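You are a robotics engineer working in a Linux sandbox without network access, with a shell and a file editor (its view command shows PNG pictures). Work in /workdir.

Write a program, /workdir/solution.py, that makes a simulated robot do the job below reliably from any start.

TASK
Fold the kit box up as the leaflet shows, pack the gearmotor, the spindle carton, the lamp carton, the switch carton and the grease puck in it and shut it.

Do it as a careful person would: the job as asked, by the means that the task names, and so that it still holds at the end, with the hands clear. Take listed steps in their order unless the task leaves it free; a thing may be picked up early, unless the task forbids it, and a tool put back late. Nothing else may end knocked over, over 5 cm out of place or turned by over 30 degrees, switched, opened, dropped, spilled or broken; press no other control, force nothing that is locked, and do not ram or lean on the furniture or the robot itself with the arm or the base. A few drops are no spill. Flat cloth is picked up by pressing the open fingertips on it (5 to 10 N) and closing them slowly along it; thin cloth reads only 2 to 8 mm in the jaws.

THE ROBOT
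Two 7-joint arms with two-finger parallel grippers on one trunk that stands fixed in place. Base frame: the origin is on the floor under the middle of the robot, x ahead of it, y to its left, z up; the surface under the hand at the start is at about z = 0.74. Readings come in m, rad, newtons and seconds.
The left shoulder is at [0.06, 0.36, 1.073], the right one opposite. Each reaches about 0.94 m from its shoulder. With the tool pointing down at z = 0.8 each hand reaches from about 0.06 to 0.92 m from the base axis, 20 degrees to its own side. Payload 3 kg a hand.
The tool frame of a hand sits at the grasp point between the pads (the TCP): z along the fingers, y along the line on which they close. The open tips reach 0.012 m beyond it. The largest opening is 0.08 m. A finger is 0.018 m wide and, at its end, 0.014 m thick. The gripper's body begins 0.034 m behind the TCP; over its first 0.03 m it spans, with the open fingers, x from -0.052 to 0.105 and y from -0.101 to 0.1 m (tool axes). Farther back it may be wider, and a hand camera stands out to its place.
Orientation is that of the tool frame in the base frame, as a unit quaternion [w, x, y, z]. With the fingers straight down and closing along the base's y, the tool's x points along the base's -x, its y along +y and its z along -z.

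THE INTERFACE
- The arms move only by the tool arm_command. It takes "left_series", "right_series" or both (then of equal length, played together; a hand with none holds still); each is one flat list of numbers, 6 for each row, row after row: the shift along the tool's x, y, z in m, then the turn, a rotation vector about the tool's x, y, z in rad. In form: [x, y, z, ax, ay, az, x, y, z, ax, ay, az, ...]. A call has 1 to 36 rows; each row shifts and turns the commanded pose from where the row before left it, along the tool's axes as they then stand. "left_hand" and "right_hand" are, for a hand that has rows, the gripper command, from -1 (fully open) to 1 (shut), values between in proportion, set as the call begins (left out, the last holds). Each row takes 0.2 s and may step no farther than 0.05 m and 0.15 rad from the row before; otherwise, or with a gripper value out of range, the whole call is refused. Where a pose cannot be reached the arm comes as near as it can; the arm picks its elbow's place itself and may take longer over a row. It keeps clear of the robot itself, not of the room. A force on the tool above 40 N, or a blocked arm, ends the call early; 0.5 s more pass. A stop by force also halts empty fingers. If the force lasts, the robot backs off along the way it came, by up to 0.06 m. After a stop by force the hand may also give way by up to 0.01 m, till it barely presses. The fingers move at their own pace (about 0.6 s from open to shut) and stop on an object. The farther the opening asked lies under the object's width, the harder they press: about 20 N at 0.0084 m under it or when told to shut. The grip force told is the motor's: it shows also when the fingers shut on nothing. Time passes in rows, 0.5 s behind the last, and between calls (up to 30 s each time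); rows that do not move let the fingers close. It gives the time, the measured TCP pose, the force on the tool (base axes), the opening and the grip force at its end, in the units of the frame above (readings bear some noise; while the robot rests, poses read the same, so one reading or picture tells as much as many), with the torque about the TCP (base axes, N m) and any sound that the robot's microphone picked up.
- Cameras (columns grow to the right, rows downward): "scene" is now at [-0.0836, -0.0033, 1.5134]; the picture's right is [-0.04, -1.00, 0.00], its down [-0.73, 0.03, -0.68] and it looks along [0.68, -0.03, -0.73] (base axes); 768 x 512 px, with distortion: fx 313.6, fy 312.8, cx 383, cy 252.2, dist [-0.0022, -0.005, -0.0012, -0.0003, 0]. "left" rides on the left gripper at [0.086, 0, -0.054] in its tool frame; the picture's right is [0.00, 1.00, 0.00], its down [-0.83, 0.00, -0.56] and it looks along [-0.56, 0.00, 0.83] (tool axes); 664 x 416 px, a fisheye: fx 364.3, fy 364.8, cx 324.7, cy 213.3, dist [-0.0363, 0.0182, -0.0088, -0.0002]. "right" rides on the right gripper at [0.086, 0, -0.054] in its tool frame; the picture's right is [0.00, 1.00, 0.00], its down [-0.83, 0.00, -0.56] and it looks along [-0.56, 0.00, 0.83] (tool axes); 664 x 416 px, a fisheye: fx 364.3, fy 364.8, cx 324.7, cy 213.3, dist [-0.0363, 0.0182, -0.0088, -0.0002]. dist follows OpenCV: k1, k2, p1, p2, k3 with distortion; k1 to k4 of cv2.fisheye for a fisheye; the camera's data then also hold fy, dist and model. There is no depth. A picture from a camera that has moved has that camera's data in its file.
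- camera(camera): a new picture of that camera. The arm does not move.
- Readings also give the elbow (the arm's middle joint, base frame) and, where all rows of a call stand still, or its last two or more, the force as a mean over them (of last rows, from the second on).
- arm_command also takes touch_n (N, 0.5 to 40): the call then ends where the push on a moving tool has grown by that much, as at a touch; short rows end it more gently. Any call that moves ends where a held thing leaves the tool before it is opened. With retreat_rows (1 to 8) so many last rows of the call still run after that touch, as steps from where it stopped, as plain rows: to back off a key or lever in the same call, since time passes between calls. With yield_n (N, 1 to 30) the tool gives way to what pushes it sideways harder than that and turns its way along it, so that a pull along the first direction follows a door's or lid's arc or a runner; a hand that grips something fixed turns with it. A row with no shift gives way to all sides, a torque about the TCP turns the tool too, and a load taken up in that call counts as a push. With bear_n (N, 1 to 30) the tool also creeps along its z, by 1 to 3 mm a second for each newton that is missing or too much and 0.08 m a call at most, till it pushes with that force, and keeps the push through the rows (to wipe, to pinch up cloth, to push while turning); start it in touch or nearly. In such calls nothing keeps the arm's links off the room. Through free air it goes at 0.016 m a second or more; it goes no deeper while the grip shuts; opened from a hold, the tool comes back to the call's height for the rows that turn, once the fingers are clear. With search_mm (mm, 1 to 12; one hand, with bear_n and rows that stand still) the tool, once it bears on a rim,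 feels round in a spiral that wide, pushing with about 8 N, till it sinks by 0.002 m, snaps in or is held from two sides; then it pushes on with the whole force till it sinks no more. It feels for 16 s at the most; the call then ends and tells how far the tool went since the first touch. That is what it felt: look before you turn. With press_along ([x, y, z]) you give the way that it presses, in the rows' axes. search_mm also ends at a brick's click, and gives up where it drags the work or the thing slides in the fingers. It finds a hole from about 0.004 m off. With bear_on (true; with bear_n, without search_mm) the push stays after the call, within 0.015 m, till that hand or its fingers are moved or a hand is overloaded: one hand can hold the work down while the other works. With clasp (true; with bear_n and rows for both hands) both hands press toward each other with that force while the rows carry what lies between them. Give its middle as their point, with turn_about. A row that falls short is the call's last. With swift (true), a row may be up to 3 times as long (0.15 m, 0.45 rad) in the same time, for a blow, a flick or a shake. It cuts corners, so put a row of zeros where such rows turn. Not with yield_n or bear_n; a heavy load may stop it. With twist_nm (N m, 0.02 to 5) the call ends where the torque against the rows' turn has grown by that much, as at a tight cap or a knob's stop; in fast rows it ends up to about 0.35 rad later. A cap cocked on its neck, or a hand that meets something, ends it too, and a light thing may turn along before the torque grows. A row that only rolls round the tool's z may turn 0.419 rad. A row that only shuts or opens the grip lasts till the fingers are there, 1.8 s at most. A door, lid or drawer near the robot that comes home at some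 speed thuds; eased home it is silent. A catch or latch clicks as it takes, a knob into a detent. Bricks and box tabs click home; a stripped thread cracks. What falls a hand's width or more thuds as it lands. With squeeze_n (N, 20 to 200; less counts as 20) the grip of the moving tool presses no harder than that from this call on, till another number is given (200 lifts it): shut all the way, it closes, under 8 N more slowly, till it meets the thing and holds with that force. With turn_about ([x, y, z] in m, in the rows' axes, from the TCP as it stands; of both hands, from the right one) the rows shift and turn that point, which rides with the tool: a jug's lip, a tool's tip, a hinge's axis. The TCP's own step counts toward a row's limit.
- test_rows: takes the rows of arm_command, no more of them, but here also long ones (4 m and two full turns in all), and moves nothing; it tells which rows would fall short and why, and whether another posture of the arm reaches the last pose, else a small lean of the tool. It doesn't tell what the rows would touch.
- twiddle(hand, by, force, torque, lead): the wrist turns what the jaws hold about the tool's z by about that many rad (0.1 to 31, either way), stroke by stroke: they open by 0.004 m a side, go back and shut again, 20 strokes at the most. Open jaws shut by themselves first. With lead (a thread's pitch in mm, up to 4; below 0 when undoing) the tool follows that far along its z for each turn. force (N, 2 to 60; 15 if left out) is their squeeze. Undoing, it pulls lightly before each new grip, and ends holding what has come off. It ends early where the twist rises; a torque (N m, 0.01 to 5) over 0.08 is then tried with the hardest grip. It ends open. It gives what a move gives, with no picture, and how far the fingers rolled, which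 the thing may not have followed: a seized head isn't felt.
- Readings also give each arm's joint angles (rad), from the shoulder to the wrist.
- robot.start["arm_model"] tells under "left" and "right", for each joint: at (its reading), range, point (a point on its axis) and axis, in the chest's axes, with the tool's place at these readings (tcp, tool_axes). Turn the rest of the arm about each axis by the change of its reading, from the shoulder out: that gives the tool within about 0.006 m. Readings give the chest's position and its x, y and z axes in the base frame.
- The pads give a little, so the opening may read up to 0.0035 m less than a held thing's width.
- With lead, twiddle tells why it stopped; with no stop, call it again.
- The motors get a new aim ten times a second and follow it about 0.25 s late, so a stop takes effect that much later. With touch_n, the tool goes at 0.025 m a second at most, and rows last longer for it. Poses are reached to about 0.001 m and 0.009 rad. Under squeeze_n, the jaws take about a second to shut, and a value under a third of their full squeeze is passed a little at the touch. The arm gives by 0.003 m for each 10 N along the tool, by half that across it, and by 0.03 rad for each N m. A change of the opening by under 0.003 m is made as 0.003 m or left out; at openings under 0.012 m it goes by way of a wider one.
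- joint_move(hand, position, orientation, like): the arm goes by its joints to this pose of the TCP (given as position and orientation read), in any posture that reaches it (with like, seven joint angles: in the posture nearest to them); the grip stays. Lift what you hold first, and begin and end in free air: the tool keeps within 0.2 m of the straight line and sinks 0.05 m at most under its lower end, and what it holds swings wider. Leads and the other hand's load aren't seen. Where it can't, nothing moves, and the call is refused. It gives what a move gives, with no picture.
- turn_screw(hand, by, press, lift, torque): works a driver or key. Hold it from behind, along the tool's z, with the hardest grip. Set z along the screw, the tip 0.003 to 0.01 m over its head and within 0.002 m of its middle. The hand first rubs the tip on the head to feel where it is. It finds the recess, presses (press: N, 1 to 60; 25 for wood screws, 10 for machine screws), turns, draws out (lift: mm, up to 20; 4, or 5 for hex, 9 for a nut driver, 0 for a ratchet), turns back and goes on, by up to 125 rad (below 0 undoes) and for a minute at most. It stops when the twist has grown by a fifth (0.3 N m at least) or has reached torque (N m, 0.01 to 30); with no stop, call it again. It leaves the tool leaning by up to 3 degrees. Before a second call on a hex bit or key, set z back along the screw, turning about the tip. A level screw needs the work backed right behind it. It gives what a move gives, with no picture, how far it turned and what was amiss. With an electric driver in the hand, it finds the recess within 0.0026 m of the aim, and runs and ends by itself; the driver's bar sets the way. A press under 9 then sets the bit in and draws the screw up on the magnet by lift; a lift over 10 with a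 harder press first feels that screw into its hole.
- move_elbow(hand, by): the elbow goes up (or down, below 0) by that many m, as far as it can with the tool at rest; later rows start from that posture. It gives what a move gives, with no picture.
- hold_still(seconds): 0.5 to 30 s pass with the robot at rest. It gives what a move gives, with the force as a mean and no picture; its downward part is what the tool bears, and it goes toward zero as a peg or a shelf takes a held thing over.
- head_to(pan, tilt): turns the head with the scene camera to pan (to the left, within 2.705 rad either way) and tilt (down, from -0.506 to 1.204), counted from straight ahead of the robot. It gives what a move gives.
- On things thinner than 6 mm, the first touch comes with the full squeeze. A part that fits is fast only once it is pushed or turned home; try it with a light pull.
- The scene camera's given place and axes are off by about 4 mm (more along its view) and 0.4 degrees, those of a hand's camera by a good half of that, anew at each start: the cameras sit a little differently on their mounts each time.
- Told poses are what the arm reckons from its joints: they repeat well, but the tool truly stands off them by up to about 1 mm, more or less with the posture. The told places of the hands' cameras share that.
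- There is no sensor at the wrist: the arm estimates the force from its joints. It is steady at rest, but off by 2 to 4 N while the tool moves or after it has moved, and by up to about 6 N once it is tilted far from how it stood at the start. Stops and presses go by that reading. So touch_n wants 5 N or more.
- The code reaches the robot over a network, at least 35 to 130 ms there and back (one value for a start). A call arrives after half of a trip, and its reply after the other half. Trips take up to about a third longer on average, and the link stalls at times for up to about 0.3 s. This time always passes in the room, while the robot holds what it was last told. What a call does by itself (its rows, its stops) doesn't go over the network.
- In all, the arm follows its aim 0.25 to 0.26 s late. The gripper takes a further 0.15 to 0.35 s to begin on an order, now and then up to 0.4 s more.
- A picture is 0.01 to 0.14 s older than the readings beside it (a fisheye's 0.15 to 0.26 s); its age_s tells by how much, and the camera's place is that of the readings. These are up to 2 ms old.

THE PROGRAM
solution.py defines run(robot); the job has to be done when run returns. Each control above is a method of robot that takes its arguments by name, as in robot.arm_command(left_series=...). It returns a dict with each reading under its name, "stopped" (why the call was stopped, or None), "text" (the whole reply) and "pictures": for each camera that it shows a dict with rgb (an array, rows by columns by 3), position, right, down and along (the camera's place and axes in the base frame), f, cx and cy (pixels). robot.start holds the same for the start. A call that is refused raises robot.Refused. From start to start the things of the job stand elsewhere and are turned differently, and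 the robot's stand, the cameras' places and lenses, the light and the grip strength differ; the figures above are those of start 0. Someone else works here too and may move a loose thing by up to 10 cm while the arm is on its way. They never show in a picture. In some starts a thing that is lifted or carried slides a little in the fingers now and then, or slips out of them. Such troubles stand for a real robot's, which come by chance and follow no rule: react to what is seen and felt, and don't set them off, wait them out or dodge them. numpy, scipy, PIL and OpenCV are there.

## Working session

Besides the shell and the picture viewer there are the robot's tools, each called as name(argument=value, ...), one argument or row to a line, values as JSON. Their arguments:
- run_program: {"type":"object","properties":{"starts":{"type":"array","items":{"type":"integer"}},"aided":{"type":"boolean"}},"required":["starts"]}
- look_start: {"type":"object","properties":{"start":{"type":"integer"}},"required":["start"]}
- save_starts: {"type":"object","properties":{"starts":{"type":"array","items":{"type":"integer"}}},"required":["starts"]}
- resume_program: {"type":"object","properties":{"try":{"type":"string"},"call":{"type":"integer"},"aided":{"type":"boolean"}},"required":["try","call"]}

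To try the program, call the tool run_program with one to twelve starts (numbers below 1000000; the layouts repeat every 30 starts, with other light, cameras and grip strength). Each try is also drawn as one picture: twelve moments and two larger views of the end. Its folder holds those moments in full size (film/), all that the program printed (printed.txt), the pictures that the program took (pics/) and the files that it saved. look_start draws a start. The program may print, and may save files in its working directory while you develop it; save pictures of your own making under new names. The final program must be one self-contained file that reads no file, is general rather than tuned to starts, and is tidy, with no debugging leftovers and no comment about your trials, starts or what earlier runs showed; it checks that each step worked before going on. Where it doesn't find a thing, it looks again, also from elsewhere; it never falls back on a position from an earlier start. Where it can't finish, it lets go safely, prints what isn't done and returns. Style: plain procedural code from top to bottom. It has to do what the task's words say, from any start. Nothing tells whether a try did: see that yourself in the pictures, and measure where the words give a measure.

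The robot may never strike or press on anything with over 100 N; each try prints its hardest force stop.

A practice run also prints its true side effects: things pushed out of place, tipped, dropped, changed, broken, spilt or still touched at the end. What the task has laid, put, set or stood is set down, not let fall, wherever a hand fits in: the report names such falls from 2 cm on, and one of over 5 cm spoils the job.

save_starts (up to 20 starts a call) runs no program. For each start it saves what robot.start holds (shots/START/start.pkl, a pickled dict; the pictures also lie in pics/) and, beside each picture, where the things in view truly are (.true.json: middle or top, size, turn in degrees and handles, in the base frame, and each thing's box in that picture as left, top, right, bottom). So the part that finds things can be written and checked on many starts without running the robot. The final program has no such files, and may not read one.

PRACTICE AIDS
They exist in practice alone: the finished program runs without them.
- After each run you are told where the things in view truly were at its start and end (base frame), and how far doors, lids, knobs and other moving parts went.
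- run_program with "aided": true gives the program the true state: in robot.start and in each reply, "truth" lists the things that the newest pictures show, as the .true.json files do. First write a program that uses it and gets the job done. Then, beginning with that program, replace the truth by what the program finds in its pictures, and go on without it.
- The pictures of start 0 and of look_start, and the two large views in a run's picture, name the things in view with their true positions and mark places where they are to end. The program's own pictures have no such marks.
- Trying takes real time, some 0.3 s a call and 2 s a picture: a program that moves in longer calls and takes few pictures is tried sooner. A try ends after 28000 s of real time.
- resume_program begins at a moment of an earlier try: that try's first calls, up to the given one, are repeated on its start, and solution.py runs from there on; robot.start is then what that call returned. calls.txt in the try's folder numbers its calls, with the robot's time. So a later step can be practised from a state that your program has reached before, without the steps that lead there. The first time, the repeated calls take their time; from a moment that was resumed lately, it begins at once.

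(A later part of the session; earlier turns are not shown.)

```bash
cd /workdir; cat src/2_see.py
```

```text
# ---------------------------------------------------------------- cameras and the plan of the table

CELL = 3.0
PLAN_X, PLAN_Y = np.arange(180, 1260, CELL), np.arange(-930, 930, CELL)
PLAN = np.stack(np.meshgrid(PLAN_X, PLAN_Y, [0.0], indexing="ij"), -1)[:, :, 0]


def project(picture, points, mount=None):
    """Pixels of points in the table frame. The mount is the camera's error of place and axes."""
    mount = state["mounts"][picture["camera"]] if mount is None else mount
    local = ((points - picture["origin"]) @ picture["axes"] + mount[:3]) @ turn(mount[3:], 1.0)
    x, y, z = np.moveaxis(local, -1, 0)
    k = picture["dist"]
    if picture["model"] == "fisheye":
        radius = np.hypot(x, y) + 1e-9
        angle = np.arctan2(radius, z)
        a2 = np.minimum(angle, 1.2) ** 2
        gain = angle * (1 + a2 * (k[0] + a2 * (k[1] + a2 * (k[2] + a2 * k[3])))) / radius
        u, v = x * gain, y * gain
    else:
        x, y = x / np.maximum(z, 1.0), y / np.maximum(z, 1.0)
        r2 = np.minimum(x * x + y * y, 4.0)
        gain = 1 + r2 * (k[0] + r2 * (k[1] + r2 * k[4]))
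        u = x * gain + 2 * k[2] * x * y + k[3] * (r2 + 2 * x * x)
        v = y * gain + 2 * k[3] * x * y + k[2] * (r2 + 2 * y * y)
    return np.stack([u * picture["f"] + picture["cx"], v * picture["fy"] + picture["cy"]], -1)


def sample(image, pixels):
    pixels = pixels.astype(np.float32)
    return cv2.remap(image.astype(np.float32), pixels[..., 0], pixels[..., 1], cv2.INTER_LINEAR)


def in_picture(picture, pixels, margin=4):
    rows, columns = picture["rgb"].shape[:2]
    return ((pixels > margin) & (pixels < np.array([columns, rows]) - 1 - margin)).all(-1)


def cast(picture, points):
    """The spots of the table top that these points hide from a camera."""
    origin = picture["origin"]
    return origin + (points - origin) * origin[2] / np.maximum(origin[2] - points[..., 2:], 5.0)


def cells(points):
    """Column and row in the plan."""
    return (points[..., 1::-1] - [PLAN_Y[0], PLAN_X[0]]) / CELL


def drawn(polygons):
    """The cells of the plan that lie in any of the polygons."""
    mask = np.zeros(PLAN.shape[:2], np.uint8)
    for polygon in polygons:
        cv2.fillPoly(mask, [np.round(np.clip(cells(polygon), -3000, 3000) * 8).astype(np.int32)], 1, shift=3)
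    return mask > 0


def value_at(plan, points):
    column, row = np.moveaxis(np.round(cells(points)).astype(int), -1, 0)
    return plan[np.clip(row, 0, plan.shape[0] - 1), np.clip(column, 0, plan.shape[1] - 1)]


def distance_to(mask):
    return cv2.distanceTransform((~mask).astype(np.uint8), cv2.DIST_L2, 5) * CELL


def block(xs, ys, zs):
    return np.array([[x, y, z] for x in xs for y in ys for z in zs], float)


def hull(points):
    return cv2.convexHull(points[:, :2].astype(np.float32))[:, 0].astype(float)


def lay_out(picture):
    """Add to a picture its view of the plan and the cells that it sees past the hands."""
    pixels = project(picture, PLAN)
    picture["plan"] = sample(picture["rgb"], pixels)
    picture["grey"] = cv2.GaussianBlur(picture["rgb"].astype(np.float32).mean(2), (0, 0), 0.6)
    hidden = []
    for hand, (position, rotation, opening) in picture["hands"].items():
        parts = [block((-14, 14), (side * (opening / 2 - 3), side * (opening / 2 + 30)), (-36, 15)) for side in (-1, 1)]
        if picture["camera"] == "scene":
            parts += [block((-55, 55), (-105, 105), (-210, -30)), block((0, 115), (-25, 25), (-100, -40))]
        hidden += [hull(cast(picture, part @ rotation.T + position)) for part in parts]
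    picture["seen"] = in_picture(picture, pixels) & ~drawn(hidden)
    return picture


def find_table(picture):
    """The table's near edge and its two ends, as the first steps in shade from its middle."""
    shade = np.log(picture["plan"] + 8)
    rise = np.median((shade[4:] - shade[:-4]).mean(2)[:, abs(PLAN_Y) < 550], axis=1)
    near = PLAN_X[2:-2][np.argmax(rise * (PLAN_X[2:-2] < 600))]
    rows = (PLAN_X > near + 40) & (PLAN_X < near + 450)
    change = abs(np.median((shade[:, 6:] - shade[:, :-6])[rows], axis=0)).max(1)
    ends = []
    for side in (-1, 1):
        outward = [i for i in np.argsort(side * PLAN_Y[3:-3]) if side * PLAN_Y[3 + i] > 500]
        ends.append(PLAN_Y[3 + outward[np.argmax(change[outward] > 0.09)]])
    state["edge"] = near
    state["table"] = (PLAN[..., 0] > near) & (PLAN[..., 0] < near + 600) & (PLAN[..., 1] > ends[0]) & (PLAN[..., 1] < ends[1])


def table_colour(picture):
    colours = picture["plan"][picture["seen"] & state["table"]]
    level = colours.mean(1)
    return np.median(colours[level <= 1.3 * np.percentile(level, 25)], axis=0)


def card_evidence(picture):
    """For each cell from -1 (bare table) to 1 (as light as card); 0 where nothing can be told."""
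    lighter = np.log((picture["plan"].mean(2) + 1) / table_colour(picture).mean())
    return np.clip((lighter - 0.4) / 0.25, -1, 1) * picture["seen"]


# ---------------------------------------------------------------- the card: its model and where it is

def across(outline):
    return [(-x, y) for x, y in outline][::-1]


def both_halves(outline):
    return outline + across(outline)


SIDE = [(96.5, -98), (144.5, -98), (144.5, 98), (96.5, 98)]
FRONT_EAR = [(98, -158.5), (132, -158.5), (142.5, -139), (142.5, -98), (98, -98)]
BACK_EAR = [(98, 98), (143, 98), (143, 134), (132, 152.5), (98, 152.5)]
WING = [(92, 154), (105, 161), (116, 171.5), (124, 184), (132, 201), (132, 321), (92, 336)]
INNER_WALL = [(38, -202.5), (39, -205), (69, -205), (70, -202.5), (91, -202.5), (93.3, -156.5)]

# name: the panel it hangs on, a point of that hinge, the heading away from the hinge, flat outline
PANELS = {
    "base": (None, (0, 0), 0, both_halves([(96.5, -101.5), (96.5, 101.5)])),
    "far side": ("base", (96.5, 0), 0, SIDE),
    "near side": ("base", (-96.5, 0), 180, across(SIDE)),
    "far front ear": ("far side", (0, -98.2), -90, FRONT_EAR),
    "near front ear": ("near side", (0, -98.2), -90, across(FRONT_EAR)),
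    "far back ear": ("far side", (0, 98.2), 90, BACK_EAR),
    "near back ear": ("near side", (0, 98.2), 90, across(BACK_EAR)),
    "front wall": ("base", (0, -101.5), -90, both_halves([(96.5, -149.6), (96.5, -101.5)])),
    "wall top": ("front wall", (0, -149.6), -90, both_halves([(93, -156.5), (93, -149.6)])),
    "inner wall": ("wall top", (0, -156.5), -90, both_halves(INNER_WALL)),
    "back wall": ("base", (0, 101.5), 90, both_halves([(96.5, 101.5), (96.5, 149.5)])),
    "lid": ("back wall", (0, 149.5), 90, both_halves([(92, 149.5), (92, 342.5)])),
    "far wing": ("lid", (92, 0), 0, WING),
    "near wing": ("lid", (-92, 0), 180, across(WING)),
    "flap": ("lid", (0, 342.5), 90, both_halves([(88, 342.5), (76, 382.5)])),
}
HINGES = list(PANELS)[1:]


def rim_of(outline):
    """Points round a panel, each with a step along the rim, one outward and one to its face."""
    corners = np.c_[outline, np.full(len(outline), BOARD / 2)]
    rim = []
    for a, b in zip(corners, np.roll(corners, -1, 0)):
        length = np.linalg.norm(b - a)
        along = (b - a) / length
        for share in np.linspace(0, 1, int(length / 7) + 2)[1:-1]:
            rim.append(a + (b - a) * share + np.array([0 * UP, along, np.cross(along, UP), BOARD / 2 * UP]))
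    return np.reshape(rim, (-1, 4, 3))


RIMS = {name: rim_of(panel[3]) for name, panel in PANELS.items()}


def panel_frames(place, angles):
    frames = {"base": frame_of(place)}
    for name in HINGES:
        parent, point, direction, _ = PANELS[name]
        origin, axes = frames[parent]
        pivot = np.array([*point, BOARD / 2])
        bend = turn(heading(direction - 90), angles.get(name, 0.0))
        frames[name] = origin + axes @ (pivot - bend @ pivot), axes @ bend
    return frames


def outlines(place, angles):
    return [np.c_[PANELS[name][3], np.full(len(PANELS[name][3]), BOARD / 2)] @ axes.T + origin
            for name, (origin, axes) in panel_frames(place, angles).items()]


def rims(place, angles):
    return np.concatenate([RIMS[name] @ axes.T + origin for name, (origin, axes) in panel_frames(place, angles).items()])


def search_box(picture):
    """The place of the card, in its present shape, from anywhere on the table."""
    evidence = card_evidence(picture)[::2, ::2].astype(np.float32)
    middle = PLAN[PLAN.shape[0] // 4 * 2, PLAN.shape[1] // 4 * 2]
    best = (-np.inf, None)
    for yaw in range(-180, 180, 3):
        shape = drawn([cast(picture, outline) for outline in outlines((*middle[:2], yaw), state["angles"])])
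        pattern = (shape * 2.0 - (distance_to(shape) < 20))[::2, ::2].astype(np.float32)
        score = cv2.filter2D(evidence, -1, pattern, anchor=(PLAN.shape[1] // 4, PLAN.shape[0] // 4),
                             borderType=cv2.BORDER_CONSTANT) * state["table"][::2, ::2]
        if score.max() > best[0]:
            row, column = np.unravel_index(score.argmax(), score.shape)
            best = score.max(), np.array([PLAN_X[2 * row], PLAN_Y[2 * column], yaw], float)
    return best[1]


def find_edges(picture, place, angles, reach):
    """Match the card's outline with steps from light to dark, up to reach mm from it.

    Gives the numbers of the rim points that should show, which of them did, the picture's
    direction out of the card at each, and where along that direction its middle plane was seen.
    """
    rim = rims(place, angles)
    spots = cast(picture, rim[:, :2])
    sideways = np.cross(spots[:, 1] - spots[:, 0], UP)
    sideways /= np.linalg.norm(sideways, axis=1, keepdims=True) + 1e-9
    covered = drawn([cast(picture, outline) for outline in outlines(place, angles)]).astype(int)
    side = value_at(covered, spots[:, 0] - 5 * sideways) - value_at(covered, spots[:, 0] + 5 * sideways)
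    sideways *= side[:, None]
    free = np.all([value_at(picture["seen"] & ~covered.astype(bool), spots[:, 0] + d * sideways) for d in (5, 10)], axis=0)
    numbers = np.flatnonzero((side != 0) & free & value_at(state["bare"], spots[:, 0]))
    if len(numbers) < 5:
        return numbers, np.zeros(len(numbers), bool), np.zeros((len(numbers), 2)), np.zeros(len(numbers))
    rim, pixels = rim[numbers], project(picture, rim[numbers])
    normal = (pixels[:, 1] - pixels[:, 0]) @ [[0, 1], [-1, 0]]
    normal /= np.linalg.norm(normal, axis=1, keepdims=True) + 1e-9
    scale = ((project(picture, (spots[:, 0] + sideways)[numbers]) - pixels[:, 0]) * normal).sum(1)
    normal *= np.sign(scale)[:, None]
    cut_hidden = ((rim[:, 2] - rim[:, 0]) * (picture["origin"] - rim[:, 0])).sum(1) < 0
    bulge = abs(((pixels[:, 3] - pixels[:, 0]) * normal).sum(1)) * cut_hidden
    steps = np.arange(-30, 30.1, 0.5)
    profile = sample(picture["grey"], pixels[:, :1] + (steps + bulge[:, None])[..., None] * normal[:, None])
    contrast = np.log((np.roll(profile, 3, 1) + 10) / (np.roll(profile, -3, 1) + 10))
    contrast[abs(steps) > np.clip(reach * abs(scale), 1.5, 24)[:, None]] = 0
    peak = contrast.argmax(1)
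    fall = np.maximum(np.roll(profile, 1, 1) - np.roll(profile, -1, 1), 0) ** 2
    fall *= abs(np.arange(len(steps)) - peak[:, None]) <= 5
    offset = (fall * steps).sum(1) / (fall.sum(1) + 1e-6)
    return numbers, contrast.max(1) > 0.2, normal, (pixels[:, 0] * normal).sum(1) + offset


def fit_box(pictures, free=(), reaches=(12, 6, 3), calibrate=False):
    """Fit the box's place, the free hinges and perhaps the cameras' mounts to the pictures.

    Gives the share of the expected outline that was found where the fit puts it.
    """
    cameras = sorted({picture["camera"] for picture in pictures}) if calibrate else []
    values = np.r_[state["box"], [state["angles"].get(name, 0.0) for name in free], np.zeros(len(pictures)),
                   np.ravel([state["mounts"][camera] for camera in cameras])]
    spread = np.r_[30, 30, 10, np.full(len(free), 8.0), np.full(len(pictures), 0.5),
                   np.ravel([np.array([2.2, 2.2, 2.2, 0.22, 0.22, 0.22]) * (2 if c == "scene" else 1) for c in cameras])]
    expected = values.copy()

    def unpack(values):
        place, angles, glare, mounts = np.split(values, np.cumsum([3, len(free), len(pictures)]))
        return (place, {**state["angles"], **dict(zip(free, angles))}, glare,
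                {**state["mounts"], **dict(zip(cameras, mounts.reshape(-1, 6)))})

    def misses(values, edges):
        place, angles, glare, mounts = unpack(values)
        points = rims(place, angles)[:, 0]
        return np.concatenate([
            (project(picture, points[numbers], mounts[picture["camera"]]) * normal).sum(1) + wider - seen
            for picture, wider, (numbers, _, normal, seen) in zip(pictures, glare, edges)])

    for reach in reaches:
        edges = [find_edges(picture, state["box"], state["angles"], reach) for picture in pictures]
        found = np.concatenate([edge[1] for edge in edges])
        for _ in range(3):
            miss = misses(values, edges)
            slopes = np.array([(misses(values + 0.01 * unit, edges) - miss) / 0.01 for unit in np.eye(len(values))])
            weight = 0.5 * found / (1 + (miss / (reach / 4)) ** 2) ** 2
            values = values - np.linalg.solve((slopes * weight) @ slopes.T + np.diag(spread ** -2.0),
                                              (slopes * weight) @ miss + (values - expected) / spread ** 2)
        state["box"], state["angles"], _, state["mounts"] = unpack(values)
    return (found & (abs(misses(values, edges)) < 1.5)).sum() / max(len(found), 40)


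def box_cover(picture):
    """The cells that the card hides from a camera."""
    return drawn([cast(picture, outline) for outline in outlines(state["box"], state["angles"])])


def find_fixtures(picture):
    """The cells taken or hidden by big light things other than the card, such as the leaflet."""
    light = (card_evidence(picture) > 0) & state["table"] & (distance_to(box_cover(picture)) > 8)
    light = cv2.morphologyEx(light.astype(np.uint8), cv2.MORPH_OPEN, np.ones((5, 5)))
    count, labels, stats, _ = cv2.connectedComponentsWithStats(light)
    state["fixtures"] = drawn([hull(PLAN[labels == k]) for k in range(1, count) if stats[k, cv2.CC_STAT_AREA] * CELL ** 2 > 15000])
    behind = PLAN[state["fixtures"]][:, 0].min(initial=np.inf)
    state["bare"] = state["table"] & (PLAN[..., 0] < behind - 5)
```

```bash
cd /workdir; cat src/5_fold.py; cat src/dev.py
```

```text
# ---------------------------------------------------------------- folding

def holding(x, y, rotation, opening=0.0):
    """A way to pin the card to the table with the fingertips."""
    return dict(point=np.array([x, y, BOARD]), rotation=rotation, opening=opening,
                part=tip_corner(rotation, -UP, opening))


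def hold_pose(hold, above):
    """The pose that far above the card. Below zero the arm's give turns depth into force."""
    return at(hold["point"] + above * UP, hold["rotation"], hold["part"])


def let_go(hand, hold):
    move({hand: [hold_pose(hold, 4), hold_pose(hold, 20)]}, step=10)


def fold_panel(name, pusher, hold, offset, lifting, pushing, to, dwell):
    """Fold a single panel: lift it by its edge, then push it far over, as it springs back by half.

    The other hand pins the card. The pusher meets the panel offset along its edge, with one
    rotation for lifting and another for pushing.
    """
    holder = HANDS[1 - HANDS.index(pusher)]
    _, hinge_point, direction, outline = PANELS[name]
    out = heading(direction)
    hinge = out[:2] @ hinge_point
    length = max(np.array(outline) @ out[:2]) - hinge
    aside = offset * abs(np.cross(out, UP))
    corner = tip_corner(lifting, -UP - 0.3 * out)
    angle = state["angles"].get(name, 0.0)

    def finger(outward, height, rotation=lifting):
        return at(outward * out + aside + height * UP, rotation, corner)

    def beside(angle):
        return finger(hinge + length * cos(angle) + 6, max(2, length * sin(angle) - 10), pushing)

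    openings = {pusher: 0, holder: hold["opening"]}
    if angle > 15:
        travel({pusher: beside(min(angle, 45)), holder: hold_pose(hold, 6)}, 100, openings)
        move({holder: hold_pose(hold, -11)}, step=3)
    else:
        edge = hinge + length
        travel({pusher: finger(edge + 4, 8), holder: hold_pose(hold, 6)}, 100, openings)
        move({pusher: finger(edge + 4, -2.5), holder: hold_pose(hold, -11)}, step=3)
        pinned, floor = where(holder, hold["part"]), where(pusher, corner)[2]
        move({pusher: finger(edge - 5.4, floor - 1.5)}, step=3)
        aim = floor - 1.5 - max(0, where(pusher, corner)[2] - floor - 0.4)
        move({pusher: finger(edge - 12, aim)}, step=3)
        caught = where(pusher, corner)
        give = (where(holder, hold["part"]) - pinned) @ out
        bite = caught @ out - (edge - 12)
        hinge = caught @ out - length

        def lifted(angle):
            under = np.interp(angle, [0, 10], [0, 125 / length])
            return finger(hinge + (length - bite) * cos(angle) - under * sin(angle) - give * (1 - cos(angle)),
                          caught[2] + (aim - caught[2] + under) * cos(angle) + (length - 0.8 * bite) * sin(angle))

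        angle = 21.3
        move({pusher: [lifted(a) for a in np.linspace(0, 45, 9)]}, step=4)
        back = [lifted(a) for a in np.linspace(45, angle, 4)[1:]]
        hinge -= give
        move({pusher: back + [finger(hinge + length * cos(angle) + 6, length * sin(angle) + 1), beside(angle)]}, step=6)

    first = min(angle, 45)
    lean = np.degrees(np.arcsin(-pushing[:, 2] @ out))

    def pushed(angle, lead, press):
        along, face = out * cos(angle) + UP * sin(angle), UP * cos(angle) - out * sin(angle)
        inset = out * sin(lean) + UP * cos(lean) if angle < 90 - lean else along
        point = hinge * out + aside + BOARD / 2 * (UP - face) + lead * face + (length - press) * along - 10 * inset
        upright = turn(np.cross(out, UP), np.interp(angle, [140, 175], [0, lean - 4]))
        return at(np.maximum(point, [-np.inf, -np.inf, 2]), upright @ pushing, corner)

    move({pusher: [pushed(a, np.interp(a, [first, first + 15, 110, 150], [0, 2.5, 3, 2]),
                          np.interp(a, [first - 1, first + 3, 60, 90], [0, 3, 3, 0]))
                   for a in [*np.arange(first, to, 5), to]]}, step=5)
    wait(dwell)
    rest = 0.54 * to - 6
    away = finger(hinge + length * cos(rest) + 16, length * sin(rest) + 3, pushing)
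    move({pusher: [pushed(a, -1, 0) for a in np.arange(to - 10, rest - 8, -10)] + [away]}, step=10)
    let_go(holder, hold)


def fold_far_side():
    fold_panel("far side", RIGHT, holding(-59, 15, tool(-30, -18, 9)), -15, tool(0, -3, -15), tool(20, 14, -15), 160, 3)


def fold_near_side():
    fold_panel("near side", LEFT, holding(52, -18, tool(180, 17, -15)), 18, tool(0, 3, 13), tool(0, -14, 13), 160, 3)


def fold_far_wing():
    fold_panel("far wing", LEFT, holding(-62, 235, tool(30, -18, -12)), 275, tool(0, -3, 15), tool(-20, 14, 17), 180, 2)


def fold_near_wing():
    fold_panel("near wing", RIGHT, holding(44, 277, tool(180, 17, 16)), 233, tool(0, 3, -13), tool(0, -14, -16), 180, 2)


def fold_flap():
    """Less far than the wings: its spring against the front wall is what keeps the lid shut."""
    fold_panel("flap", LEFT, holding(0, 212, tool(90, 0, -5)), 0, tool(-90, 12, -3), tool(-90, 8, 14), 125, 0.5)


def sweep_ear(hand, side, end):
    """Push an ear round with a fingertip that stays low on it, where it cannot jam."""
    def pushing(angle, above=0):
        rotation = tool(0, side * np.interp(angle, [30, 90, 130], [10, 4, 0]), end * np.interp(angle, [60, 130], [10, 4]))
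        height, wall = np.interp(angle, [30, 80], [12, 27]), np.interp(angle, [60, 150], [82, 72])
        along = np.array([-side * sin(angle), end * cos(angle), 0])
        face = np.array([-side * cos(angle), -end * sin(angle), 0])
        hinge = np.array([side * (96.5 + height * cos(wall) / sin(wall)), end * 98.2, height + above])
        girth = rotation @ (tip_corner(rotation, face) - TIP) @ face
        return at(hinge + np.interp(angle, [0, 90, 160], [36, 38, 32]) * along - (girth + 0.5) * face, rotation, TIP)

    travel({hand: pushing(-35)}, 90, {hand: 0})
    move({hand: [pushing(a) for a in range(-15, 166, 15)]}, step=8)
    move({hand: [pushing(a) for a in range(150, 69, -20)] + [pushing(70, 50)]}, step=15)


def nudge_side(hand, side):
    """Stand a side upright again after the work on its ears has spread it."""
    rotation = tool(0)
    corner = tip_corner(rotation, np.array([-side, 0, -1.0]))
    poses = [at([side * x, -70, z], rotation, corner) for x, z in ((122, 38), (96, 38), (104, 38), (112, 38), (115, 70))]
    travel({hand: poses[0]}, 70, {hand: 0})
    move({hand: poses[1:]}, step=4)


def fold_ears(end, sides):
    """Turn in the ears at the back (end 1) or the front (end -1), the other hand pinning the card."""
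    hand, holder = HANDS if end > 0 else HANDS[::-1]
    hold = holding(0, -150 if end > 0 else 160, tool(0), OPEN)
    travel({holder: hold_pose(hold, 6), hand: at([0, 190 * end, 100], tool(0))}, 90, {holder: OPEN})
    move({holder: hold_pose(hold, -9)}, step=4)
    for side in sides:
        sweep_ear(hand, side, end)
        if end < 0:
            nudge_side(hand, side)
    let_go(holder, hold)


def raise_front_wall():
    """Lift the front panels by their edge with one finger, walk the other under it and raise them."""
    hold, opening = holding(0, 15, tool(0, 0, 10)), 20.0
    edge, length = -203.7, 102.2

    def finger(y, z, rotation, which=1, inset=0):
        corner = tip_corner(rotation, np.array([which, 1, -1.0]), opening) - [0, 0, inset]
        return at([which * (opening / 2 + FINGER), y, z], rotation, corner)

    first = tool(92, 12, 2)
    corner = tip_corner(first, np.array([1, 1, -1.0]), opening)
    travel({RIGHT: finger(edge - 4, 8, first), LEFT: hold_pose(hold, 6)}, 100, {RIGHT: opening, LEFT: 0})
    move({RIGHT: finger(edge - 4, -2.5, first), LEFT: hold_pose(hold, -11)}, step=3)
    move({RIGHT: finger(edge + 7, where(RIGHT, corner)[2] - 2, first)}, step=3)
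    hinge = where(RIGHT, corner)[1] + length

    def arc(angle, bite):
        return hinge - (length - bite) * cos(angle), 1 + (length - bite) * sin(angle)

    def raised(angle):
        rotation = tool(np.interp(angle, [13, 40], [84, 88]), np.interp(angle, [13, 40], [-20, -8]),
                        np.interp(angle, [15, 35], [0, -20]))
        return finger(*arc(angle, np.interp(angle, [13, 30], [5, 8])), rotation, -1, 16)

    move({RIGHT: [finger(*arc(a, 4.5), tool(np.interp(a, [0, 6], [92, 100]), np.interp(a, [2, 13], [12, -20]), 2))
                  for a in np.linspace(0, 13, 7)]}, step=4)
    move({RIGHT: finger(*arc(13, 4.5), tool(84, -20), -1, 16)}, step=4, spin=2.9)
    move({RIGHT: [raised(a) for a in range(15, 66, 5)]}, step=6)
    move({RIGHT: [finger(*arc(a, bite), tool(88, -8, -20), -1, 16)
                  for a, bite in ((55, 2), (45, 2), (35, 2), (26, 2), (24, -14))]}, step=10)
    let_go(LEFT, hold)


def roll_front_wall():
    """Stand the front wall up and roll the inner wall over the ears, then pinch the two together."""
    hold, opening = holding(0, 165, tool(0), OPEN), 44.0

    def standing(angle):
        along, face = np.array([0, -cos(angle), sin(angle)]), np.array([0, sin(angle), cos(angle)])
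        reach = 102 * along - 10 * np.array([0, -sin(15), cos(15)]) if angle < 75 else 92 * along
        return at([0, -101.5, 1.5] + 1.5 * face + reach, tool(0, 0, -15), [0, opening / 2 + FINGER, 12])

    def rolling(angle):
        along, face = np.array([0, sin(angle), cos(angle)]), np.array([0, cos(angle), -sin(angle)])
        rotation = tool(0, 0, -np.interp(angle, [70, 125], [15, 6]))
        crease = np.array([0, -101.5 + 6.9 * sin(angle / 2), 49.6 + 6.9 * cos(angle / 2)])
        point = crease + np.interp(angle, [0, 50, 100], [38, 33, 27]) * along + 2 * face
        return at(point - abs(FINGER / 2 * rotation[:, 1] @ face) * face, rotation, [0, (opening + FINGER) / 2, 12])

    travel({LEFT: hold_pose(hold, 6), RIGHT: standing(18)}, 110, {LEFT: OPEN, RIGHT: opening})
    move({LEFT: hold_pose(hold, -9)}, step=4)
    move({RIGHT: [standing(a) for a in range(25, 91, 5)]}, step=10)
    move({RIGHT: [rolling(a) for a in range(10, 121, 10)]}, step=6)
    move({RIGHT: at([0, -98, 21], tool(0))}, step=5)
    move({RIGHT: at([0, -92, 21], tool(0))}, {RIGHT: 26})
    move({RIGHT: at([0, -96, 21], tool(0)), LEFT: hold_pose(hold, 4)})
    move({RIGHT: at([0, -97.5, 21], tool(0))}, {RIGHT: 0})
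    press_tabs_home()
    move({LEFT: hold_pose(hold, 80)}, step=20)


def press_tabs_home():
    """Push the pinched wall down so that its tabs start, then press it home with the palm."""
    move({RIGHT: at([0, -97.5, 6], tool(0))}, step=3)
    move({RIGHT: at([0, -97.5, 12], tool(0))}, step=3)
    move({RIGHT: at([0, -97.5, 12], tool(0))}, {RIGHT: 30})
    move({RIGHT: at([0, -97.5, 6], tool(0))}, step=2)
    move({RIGHT: [at([0, -97.5, z], tool(0)) for z in (20, 90)]}, step=20)


def on_lid(wall, lid, along, outside=0.0):
    """A point along the lid and outside its middle plane, for given angles of back wall and lid."""
    slope = wall + lid
    return np.array([0, 101.5 + 48 * cos(wall) + along * cos(slope) + outside * sin(slope),
                     1.5 + 48 * sin(wall) + along * sin(slope) - outside * cos(slope)])


# slope of the lid, where along it the finger pushes, lean of the finger
LID_RISE = [(12, 183, 55), (20, 181, 70), (30, 175, 80), (40, 165, 84), (50, 150, 86), (60, 130, 86),
            (66, 112, 86), (72, 90, 86), (80, 72, 82), (90, 65, 74), (100, 65, 66)]


def under_lid(slope, along, lean, gap=0.0):
    """The finger under the lid. It slides toward the hinge, so that the back wall rises first."""
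    rotation = tool(90, 0, lean)
    wall = min(90, slope - np.interp(slope, [0, 30, 100], [0, 10, 15]))
    if slope < 90 - lean:
        point = on_lid(wall, slope - wall, 194 + gap * cos(slope + lean), 1 + gap) + rotation @ TIP
    else:
        point = on_lid(wall, slope - wall, along, 1.5 + gap)
    return at(point, rotation, [9, 0, 12])


def raise_back_wall():
    """Lift the lid by its flap, get a finger under it and stand the back wall up to crease it."""
    hold = holding(0, -45, tool(90, 0, 4))

    def on_flap(slope, off=0):
        flap, lid = slope + np.interp(slope, [0, 30], [70, 62]), min(0.4 * slope, 12)
        return at(on_lid(slope - lid, lid, 193) + (27 + off) * np.array([0, cos(flap), sin(flap)]), tool(0, 0, 90 - flap))

    travel({LEFT: on_flap(0, 30), RIGHT: hold_pose(hold, 6)}, 110, {LEFT: 36, RIGHT: 0})
    move({LEFT: on_flap(0), RIGHT: hold_pose(hold, -6)}, step=5)
    move({LEFT: on_flap(0)}, {LEFT: 0})
    move({LEFT: [on_flap(a) for a in (*range(5, 61, 5), 50, 40, 30, 20, 14)]}, step=20)
    move({LEFT: [on_flap(14)] * 3 + [on_flap(14, 45)]}, {LEFT: 44}, step=20)
    travel({LEFT: shifted(under_lid(7.5, 183, 45), 55 * heading(state["box"][2] + 90))}, 130, {LEFT: 0})
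    move({LEFT: [under_lid(*stage) for stage in [(7.5, 183, 45)] + LID_RISE]}, step=12)
    move({LEFT: [under_lid(*stage) for stage in LID_RISE[-2:2:-1] + [(35, 175, 80), (35, 215, 80, 15)]]}, step=25)
    move({RIGHT: hold_pose(hold, 80)}, step=20)


def shut_lid():
    """Swing the lid over, steer its flap inside the front wall and press the lid down."""
    stop, steering, corner = tool(90, 0, -22), tool(90, 0, -8), [-9, 0, 12]

    def astride(slope, yaw=0, y=104, above=0):
        """One finger on the lid and, once the hand is open, the other behind the back wall."""
        z = 49.5 + (1.5 + (101.5 - y + OPEN * cos(30)) * sin(slope)) / cos(slope) + above
        return at([0, y - OPEN / 2 * cos(30), z - OPEN / 2 * sin(30)], tool(yaw, 0, 30), TIP)

    def tucking(slope, flap):
        point = on_lid(90, slope - 90, 193) + 26 * np.array([0, cos(slope + flap), sin(slope + flap)])
        return at(point + 1.5 * np.array([0, sin(slope + flap), -cos(slope + flap)]), steering, corner)

    behind = shifted(under_lid(14, 183, 58), 55 * heading(state["box"][2] + 90))
    travel({LEFT: behind, RIGHT: at([0, -112, 24], stop, corner)}, 210, {LEFT: 0, RIGHT: OPEN})
    move({RIGHT: at([0, -103, 24], stop, corner)}, step=5)
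    move({LEFT: [under_lid(*stage) for stage in [(14, 183, 58)] + LID_RISE[1:]]}, step=15)
    over = [under_lid(a, np.interp(a, [100, 135], [65, 56]), np.interp(a, [100, 135], [66, 34])) for a in range(105, 136, 5)]
    move({LEFT: over + [astride(38, yaw, 106) for yaw in (90, 45, 0)]}, step=8)
    move({LEFT: astride(38, 0, 106)}, {LEFT: OPEN})
    move({RIGHT: [at([0, -170, 30], stop, corner), at([0, -170, 105], steering, corner)]}, step=20)
    move({LEFT: [astride(28, 0, 107), astride(24, 0, 106), astride(20)]}, step=6)
    move({RIGHT: [tucking(160, flap) for flap in range(35, 106, 10)]}, step=8)
    move({LEFT: [astride(15), astride(12), astride(9)], RIGHT: [tucking(165, 109), tucking(168, 110), tucking(171, 106)]}, step=4)
    move({LEFT: [astride(7), astride(3)], RIGHT: [at([0, -100, 56], steering, corner), at([0, -115, 70], steering, corner)]}, step=4)
    move({LEFT: [astride(3, 0, 108, 4), astride(3, 0, 110, 70), astride(3, 0, 160, 130)]}, step=15)
    flat = tool(90, 0, -5)
    pressing = [at([0, -75, z], flat, tip_corner(flat, -UP, OPEN)) for z in (85, 60, 48, 60, 160)]
    move({RIGHT: pressing[:3]}, step=5)
    move({RIGHT: pressing[3:]}, step=20)




# ================================================================ development wrapper
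import json, pickle, sys, time
from PIL import Image
np.set_printoptions(precision=2, suppress=True, linewidth=200)
D = dict(n=0, T={}, dry=False, tag='', last={}, look=0)
LOG = open('log.txt', 'w'); JL = open('joints.txt', 'w')
SHORT = {'left side': 'S-', 'right side': 'S+', 'left front ear': 'F-', 'right front ear': 'F+', 'left back ear': 'B-', 'right back ear': 'B+',
         'front wall': 'front', 'wall top': 'top', 'inner wall': 'inner', 'back wall': 'back', 'lid': 'lid', 'left lid wing': 'W-', 'right lid wing': 'W+'}
def log(*a): print(*a, file=LOG, flush=True)
def tagnow():
    f = sys._getframe(2); skip = ('move', 'travel', 'wait', 'take_picture', 'rest_at', 'call', '<lambda>', '<listcomp>', '<dictcomp>', 'straighten_arm')
    while f.f_back and f.f_code.co_name in skip: f = f.f_back
    return f"{f.f_code.co_name}:{f.f_lineno}"
def true_box():
    b = D['T']['kit box']; m = state['mirror'][1]
    return np.array([b['centre'][0]*1000, b['centre'][1]*1000*m, b['yaw'] if m > 0 else wrap(180-b['yaw'])])
def true_angles():
    A = {}
    for n, t in D['T'].items():
        if 'now' in t:
            k = SHORT.get(n[8:], 'flap')
            if state['mirror'][1] < 0: k = k.replace('+', '*').replace('-', '+').replace('*', '-')
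            A[k] = t['now']
    return A
class Proxy:
    def __init__(s, robot):
        s.robot = robot; s.start = robot.start; s.Refused = robot.Refused; s.note(robot.start)
    def note(s, r):
        for t in r.get('truth') or []: D['T'][t['name']] = t
    def __getattr__(s, name):
        def call(**k):
            D['tag'] = tag = tagnow()
            try: r = getattr(s.robot, name)(**k)
            except s.Refused as e:
                log(f"[{D['n']}] {tag} {name} REFUSED {e}"); raise
            D['n'] += 1; s.note(r); n = D['n']
            if name == 'camera':
                p = r['pictures'][k['camera']]
                if not D['dry']:
                    Image.fromarray(p['rgb']).save(f'p{n}.png')
                    pickle.dump(dict(pic={a: b for a, b in p.items() if a != 'rgb'}, truth=r.get('truth'), known=dict(D['T']), camera=k['camera'], tag=tag, look=D['look'],
                                     state={a: b for a, b in state.items() if a not in ('robot', 'heard', 'reply')}, reply={a: b for a, b in state['reply'].items() if a not in ('pictures', 'truth')}), open(f'p{n}.pkl', 'wb'))
                if r.get('truth'):
                    A = true_angles(); ch = {a: v for a, v in A.items() if abs(v-D['last'].get(a, 0)) >= 1.5}; D['last'].update(ch)
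                    if ch: log(f"[{n}] pic {k['camera']} TRUE", ' '.join(f'{a}={v:.0f}' for a, v in ch.items()))
            elif 'left_position' in r:
                print(json.dumps([n, tag, list(r['left_joint angles']), list(r['right_joint angles']), 'other arm' in r['text'], r['left_width'], r['right_width']], default=lambda a: a.tolist()), file=JL, flush=True)
                old = state['reply']; state['reply'] = r; t = f"[{n}] {tag} {'' if name == 'arm_command' else name} t={r['time']:.0f}"
                for h in HANDS:
                    if arm(h)+'_series' in k or k.get('hand') == arm(h):
                        p = where(h) if 'box' in state else measured(h)[0]
                        t += f" {h[0]}:{np.round(p, 1)} F{np.round(np.array(reading(h, 'ft_force'))*state['mirror']).astype(int)} w{reading(h, 'width')*1e3:.1f}"
                        if abs(reading(h, 'gripper_force')) > 2 and reading(h, 'width') > 0.002: t += f" g{reading(h, 'gripper_force'):.0f}"
                        if name == 'joint_move': t += f" q{np.round(reading(h, 'joint angles'), 2)} from {np.round(old[arm(h)+'_joint angles'], 2)}"
                state['reply'] = old
                if r['stopped']: t += ' STOP '+str(r['stopped'])[:100]
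                log(t, ' '.join(l for l in r['text'].split('\n') if not l.startswith(('time', 'left_', 'right_', 'chest', 'head', 'left joints', 'right joints', 'truth', 'pictures', 'stop')))[:200])
            return r
        return call
```

```bash
cd /workdir; cat fake.py; cat d1.py; cat kin.py; cat mk.sh; cat vt.py
```

```text
"""dry robot: ideal tracking, reports clearances"""
import sys,json,pickle,os,numpy as np,importlib.util
from kin import *
H=('left','right')
class Refused(Exception): pass
class Fake:
    Refused=Refused
    def __init__(s,n,v=1):
        s.start=pickle.load(open(f'/workdir/shots/{n}/start.pkl','rb')); s.v=v
        s.truth=json.load(open(f'/workdir/shots/{n}/pics/000_scene.true.json'))['things']
        s.start['truth']=s.truth; s.t=0; s.n=0; s.low=[]; s.keep=False
        s.q={h:np.array(s.start[h+'_joint angles']) for h in H}; s.w={h:80. for h in H}
        s.cmd={h:fk(h,s.q[h]) for h in H}; s.out=[]; s.tag=lambda:''
        s.start.update(s.reply())
    def reply(s,text=''):
        r={'stopped':None,'text':text,'time':s.t,'truth':s.truth}
        for h in H:
            p,R=fk(h,s.q[h]); x=Rot.from_matrix(R).as_quat()
            r.update({h+'_position':p,h+'_orientation':np.r_[x[3],x[:3]],h+'_ft_force':np.zeros(3),h+'_wrist_torque':np.zeros(3),h+'_width':s.w[h]/1000,h+'_gripper_force':0,h+'_joint angles':s.q[h].tolist()})
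        return r
    def arm_command(s,left_series=None,right_series=None,left_hand=None,right_hand=None,swift=False,**k):
        ser={h:np.reshape(v,(-1,6)) for h,v in zip(H,(left_series,right_series)) if v is not None}
        for h,g in zip(H,(left_hand,right_hand)):
            if g is not None: assert h in ser and -1<=g<=1; s.w[h]=40*(1-g)
        n=len(next(iter(ser.values()))); assert 1<=n<=36; m=np.full(6,999.); err=0; f=3 if swift else 1
        for i in range(n):
            for h in ser:
                r=ser[h][i]; assert np.linalg.norm(r[:3])<=.05*f and np.linalg.norm(r[3:])<=.15*f,r
                p,R=s.cmd[h]; s.cmd[h]=p,R=(p+R@r[:3],R@Rot.from_rotvec(r[3:]).as_matrix())
                low=min((np.array([[x,y*(s.w[h]/2+13.5),12] for x in(-9,9) for y in(-1,1)])/1000@R.T+p)[:,2])
                s.q[h],e=ik(h,s.q[h],p+[0,0,max(0,.74-low)],R); err=max(err,e)
            if i%2==0 or i==n-1:
                body=[]
                for h in H:
                    p,R=fk(h,s.q[h]); X=np.vstack(handpts(s.w[h])[6:])/1000@R.T+p; body.append((X[:,2].min()-.74)*1000)
                    if s.keep and h in ser:
                        C,r=spheres(h,s.q[h]); D=np.array([[1,0,0],[0,0,-1],[.7,0,-.7],[0,.7,-.7],[0,-.7,-.7],[-.7,0,-.7],[.7,.7,0],[.7,-.7,0]])
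                        X=np.vstack([np.vstack(handpts(s.w[h]))/1000@R.T+p,(C[:,None]+r[:,None,None]*D).reshape(-1,3)])*1000-[0,0,740]
                        s.low.append((s.tag(),X[X[:,2]<270].astype(np.float32)))
                lim=min(np.minimum(s.q[h]-LO,HI-s.q[h]).min() for h in H)
                m=np.minimum(m,np.r_[clear(s.q,s.w),min(body),lim*100,min(abs(s.q[h][5]) for h in H)*100])
        s.t+=n*.2+.6; s.n+=1
        bad=m[0]<20 or m[1]<12 or m[2]<10 or m[3]<6 or m[4]<8 or err>1e-3
        s.out.append((s.n,s.tag(),m,err,bad))
        if s.v==2 or (s.v and bad): print(s.n,s.tag(),'aa %d ha %d hh %d tab %d lim %d q6 %d'%tuple(m),'err %.0f'%(err*1e3),'BAD' if bad else '',*([np.round(s.q[h],1) for h in H] if m[4]<8 or err>1e-3 or s.v==2 else []))
        return s.reply()
    def joint_move(s,hand,position,orientation,like):
        w,x,y,z=orientation; R=Rot.from_quat([x,y,z,w]).as_matrix(); p=np.array(position)
        q=s.q[hand]; d=np.array(like)-q; d*=min(1,0.55/(abs(d).max()+1e-9))
        s.q[hand],e=ik(hand,q+d,p,R); s.cmd[hand]=(p,R); s.n+=1; s.t+=1.5; return s.reply()
    def head_to(s,**k): s.n+=1; return s.reply()
    def camera(s,camera):
        s.n+=1; return {'pictures':{camera:s.start['pictures'][camera]},'truth':s.truth}
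    def hold_still(s,seconds): s.t+=seconds; s.n+=1; return s.reply()
def load(f='/workdir/solution.py'):
    os.makedirs('/tmp/dry',exist_ok=True); os.chdir('/tmp/dry')
    sp=importlib.util.spec_from_file_location('sol',f); m=importlib.util.module_from_spec(sp); sp.loader.exec_module(m); m.D['dry']=True
    return m
import sys; from fake import *
m=load()
STEPS=[('farS',m.fold_far_side),('nearS',m.fold_near_side),('bears',lambda:m.fold_ears(1,(1,-1))),('fears',lambda:m.fold_ears(-1,(1,-1))),('raise',m.raise_front_wall),('roll',m.roll_front_wall),
 ('farW',m.fold_far_wing),('nearW',m.fold_near_wing),('flap',m.fold_flap),('back',m.raise_back_wall),('shut',m.shut_lid)]
def go(x,y,yaw,v=1,keep=False,only=None):
    R=Fake(4,0); R.tag=lambda:m.D['tag']; m.begin(m.Proxy(R)); m.state['box']=np.array([x,y,yaw]); m.state['station']=np.array([x,y,0.])
    home=lambda:m.rest_at({h:m.watching(h) for h in H},235)
    home(); R.v=v; R.keep=keep; res={}
    for n,f in STEPS:
        if only and n not in only: continue
        i=len(R.out); j=len(R.low); f(); home(); o=R.out[i:]
        res[n]=(np.min([a[2] for a in o],0),max(a[3] for a in o)*1e3,np.vstack([a[1] for a in R.low[j:]])-[x,y,0] if keep else None)
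    return res,R
if __name__=='__main__':
    x,y,yaw=map(float,sys.argv[1:4]); res,R=go(x,y,yaw,int(sys.argv[4]),True,sys.argv[5:])
    for n,(c,e,X) in res.items():
        far=X[:,0]-X[:,2]*np.tan(np.radians(27)); lo=X[X[:,2]<42]
        print(n,'aa ha hh tab lim q6',np.round(c).astype(int),'err %.0f'%e,'far %.0f at y=%.0f z=%.0f'%(far.max(),*X[far.argmax(),1:]),'low x %.0f..%.0f y %.0f..%.0f'%(lo[:,0].min(),lo[:,0].max(),lo[:,1].min(),lo[:,1].max()))
    print('calls',R.n,'time',round(R.t)); pickle.dump({n:r[2][r[2][:,2]<60] for n,r in res.items()},open('/tmp/foot.pkl','wb'))
import numpy as np
from scipy.spatial.transform import Rotation as Rot
PT=np.array([[0,0,0],[0,0,0],[0,0,.316],[.0825,0,.316],[0,0,.7],[0,0,.7],[-.088,0,.807]])
AX=np.array([[0,0,1.],[0,1,0],[0,0,1],[0,1,0],[0,0,1],[0,1,0],[0,0,1]])
TCP=np.array([-.088,0,.907]); SH=np.array([.06,-.36,1.073])
LO=np.array([-2.862,-1.728,-2.862,.105,-2.862,-.576,-3.648]); HI=np.array([2.862,1.728,2.862,3.037,2.862,3.124,2.077])
M=np.diag([1.,-1,1])
def rot(a,q):
    c,s=np.cos(q),np.sin(q)
    return np.array([[c,-s,0],[s,c,0],[0,0,1]]) if a[2] else np.array([[c,0,s],[0,1,0],[-s,0,c]])
def frames(q):
    R=np.eye(3); t=SH.copy(); F=[]
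    for i in range(7):
        r=rot(AX[i],q[i]); t=t+R@(PT[i]-r@PT[i]); R=R@r; F.append((R,t))
    return F
def fk(h,q):
    R,t=frames(q)[-1]; p=R@TCP+t
    return (p,R) if h=='right' else (M@p,M@R@M)
def jac(q):
    F=frames(q); R,t=F[-1]; p=R@TCP+t; J=np.zeros((6,7))
    for i,(r,tt) in enumerate(F):
        a=r@AX[i]; d=p-(r@PT[i]+tt); J[:3,i]=[a[1]*d[2]-a[2]*d[1],a[2]*d[0]-a[0]*d[2],a[0]*d[1]-a[1]*d[0]]; J[3:,i]=a
    return p,R,J
def ik(h,q,p,R,q0=None,k=0.0,Wt=np.ones(7)):
    if h=='left': p,R=M@p,M@R@M
    q=np.array(q,float)
    for it in range(25):
        pp,RR,J=jac(q); e=np.r_[p-pp,Rot.from_matrix(R@RR.T).as_rotvec()]
        if it>0 and np.linalg.norm(e)<2e-4: break
        Ji=J.T@np.linalg.inv(J@J.T+1e-4*np.eye(6))
        dq=Ji@e
        if it==0 and q0 is not None: dq+=(np.eye(7)-Ji@J)@(k*Wt*(q0-q))
        q=np.clip(q+dq*min(1,.3/(abs(dq).max()+1e-9)),LO,HI)
    return q,np.linalg.norm(e[:3])+.1*np.linalg.norm(e[3:])
def seg(l,a,b,r,n): return [(l,np.array(a)+(np.array(b)-np.array(a))*t,r) for t in np.linspace(0,1,n)]
ARM=seg(0,[0,0,-.33],[0,0,-.05],.065,5)+seg(1,[0,-.06,0],[0,.06,0],.06,3)+seg(2,[0,0,.1],[0,0,.26],.06,4)+seg(3,[.0825,-.06,.316],[.0825,.06,.316],.056,4)\
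 +seg(4,[0,0,.40],[0,0,.49],.056,3)+seg(4,[0,.05,.52],[0,.085,.58],.036,3)+seg(4,[0,.095,.6],[0,.1,.66],.03,3)+seg(4,[0,.05,.7],[0,.085,.7],.046,2)\
 +seg(5,[0,0,.7],[0,.03,.7],.046,2)+seg(5,[-.088,0,.665],[-.088,0,.72],.046,3)+seg(5,[-.044,0,.7],[-.044,0,.7],.045,1)+seg(6,[-.088,0,.76],[-.088,0,.79],.044,2)
def spheres(h,q):
    F=frames(q); C=np.array([F[l][0]@c+F[l][1] for l,c,r in ARM])
    return (C if h=='right' else C@M),np.array([a[2] for a in ARM])
def boxes(w):
    """hand boxes in tool mm: (lo,hi)"""
    w=w/2
    return [((-9,w,-10),(9,w+13.5,12)),((-9,-w-13.5,-10),(9,-w,12)),((-10,w,-22),(10,w+18,-10)),((-10,-w-18,-22),(10,-w,-10)),
      ((-10.5,w,-34),(10.5,w+26,-22)),((-10.5,-w-26,-34),(10.5,-w,-22)),
      ((-20,-100,-50),(20,100,-34)),((-30,-101,-100),(30,101,-50)),((-52,-16,-85),(-28,16,-40)),((75,-22,-85),(110,22,-43)),((28,-16,-100),(85,16,-70))]
def boxpts(lo,hi,d=12):
    g=[np.linspace(a,b,int(np.ceil((b-a)/d))+1) for a,b in zip(lo,hi)]
    P=np.stack(np.meshgrid(*g,indexing='ij'),-1).reshape(-1,3)
    return P[((P==np.array(lo))|(P==np.array(hi))).sum(1)>=1]
_c={}
def handpts(w):
    w=round(w)
    if w not in _c: _c[w]=[boxpts(*b) for b in boxes(w)]
    return _c[w]
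def sdf(P,lo,hi):
    d=np.maximum(np.array(lo)-P,P-np.array(hi))
    return np.linalg.norm(np.maximum(d,0),axis=-1)+np.minimum(d.max(-1),0)
def handsdf(pose,w,P):
    L=(P-pose[0])@pose[1]*1000
    return np.min([sdf(L,*b) for b in boxes(w)],0)
def clear(qs,ws):
    """arm-arm, hand-arm, hand-hand clearance in mm"""
    P={h:fk(h,qs[h]) for h in qs}; Sp={h:spheres(h,qs[h]) for h in qs}
    (A,ra),(B,rb)=Sp['left'],Sp['right']
    aa=(np.linalg.norm(A[:,None]-B[None],axis=2)-ra[:,None]-rb[None]).min()*1000
    ha=min((handsdf(P['left'],ws['left'],B)-rb*1000).min(),(handsdf(P['right'],ws['right'],A)-ra*1000).min())
    hh=999
    if np.linalg.norm(P['left'][0]-P['right'][0])<0.4:
        X=np.vstack(handpts(ws['left']))/1000@P['left'][1].T+P['left'][0]
        hh=handsdf(P['right'],ws['right'],X).min()
    return aa,ha,hh
if __name__=='__main__':
    import json
    for l in open('runs/029_start4/joints.txt'):
        n,tag,ql,qr,g,wl,wr=json.loads(l)
        if 'probe' in tag: print(n,tag,g,np.round(clear({'left':ql,'right':qr},{'left':80,'right':80})),np.round(fk('left',ql)[0],3))
#!/bin/sh
cat src/[0-9]_*.py src/dev.py "$@" > solution.py
"""offline vision helpers"""
import glob,pickle,json,os,numpy as np,cv2
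from PIL import Image
for f in sorted(glob.glob('/workdir/src/[0-9]_*.py')): exec(compile(open(f).read(),f,'exec'))
np.set_printoptions(precision=2,suppress=True,linewidth=200)
class One:
    def __init__(s,p): s.p=p
    def camera(s,camera): return {'pictures':{camera:s.p}}
def shot(n,cam='scene'):
    r=pickle.load(open(f'/workdir/shots/{n}/start.pkl','rb')); R=One(r['pictures'][cam]); R.start=r; begin(R)
    p=take_picture(cam); p['T']={t['name']:t for t in json.load(open(f'/workdir/shots/{n}/pics/000_{cam}.true.json'))['things']}
    return p
def saved(run,n,keep=False):
    d=pickle.load(open(f'/workdir/runs/{run}/p{n}.pkl','rb')); q=dict(d['pic'],rgb=np.array(Image.open(f'/workdir/runs/{run}/p{n}.png')))
    if not keep: state.clear(); state.update(d['state'])
    state['robot']=One(q); state['reply']=d['reply']
    cam=d['camera'] if d['camera']=='scene' else arm(d['camera'])
    p=take_picture(cam); p['T']=d['known']; p['truth']=d['truth']; p['tag']=d['tag']; p['n']=n; p['look']=d['look']
    return p
def show(ims,cols,scale=1,f='/workdir/v/a.png'):
    ims=[np.clip(i,0,255).astype(np.uint8) for i in ims]; ims=[np.dstack([i]*3) if i.ndim==2 else i for i in ims]
    ims=[cv2.resize(i,None,fx=scale,fy=scale,interpolation=cv2.INTER_AREA if scale<1 else cv2.INTER_CUBIC) for i in ims]
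    h=max(i.shape[0] for i in ims); w=max(i.shape[1] for i in ims); rows=-(-len(ims)//cols); M=np.zeros((rows*h,cols*w,3),np.uint8)
    for k,i in enumerate(ims): M[k//cols*h:k//cols*h+i.shape[0],k%cols*w:k%cols*w+i.shape[1]]=i
    Image.fromarray(M).save(f)
```

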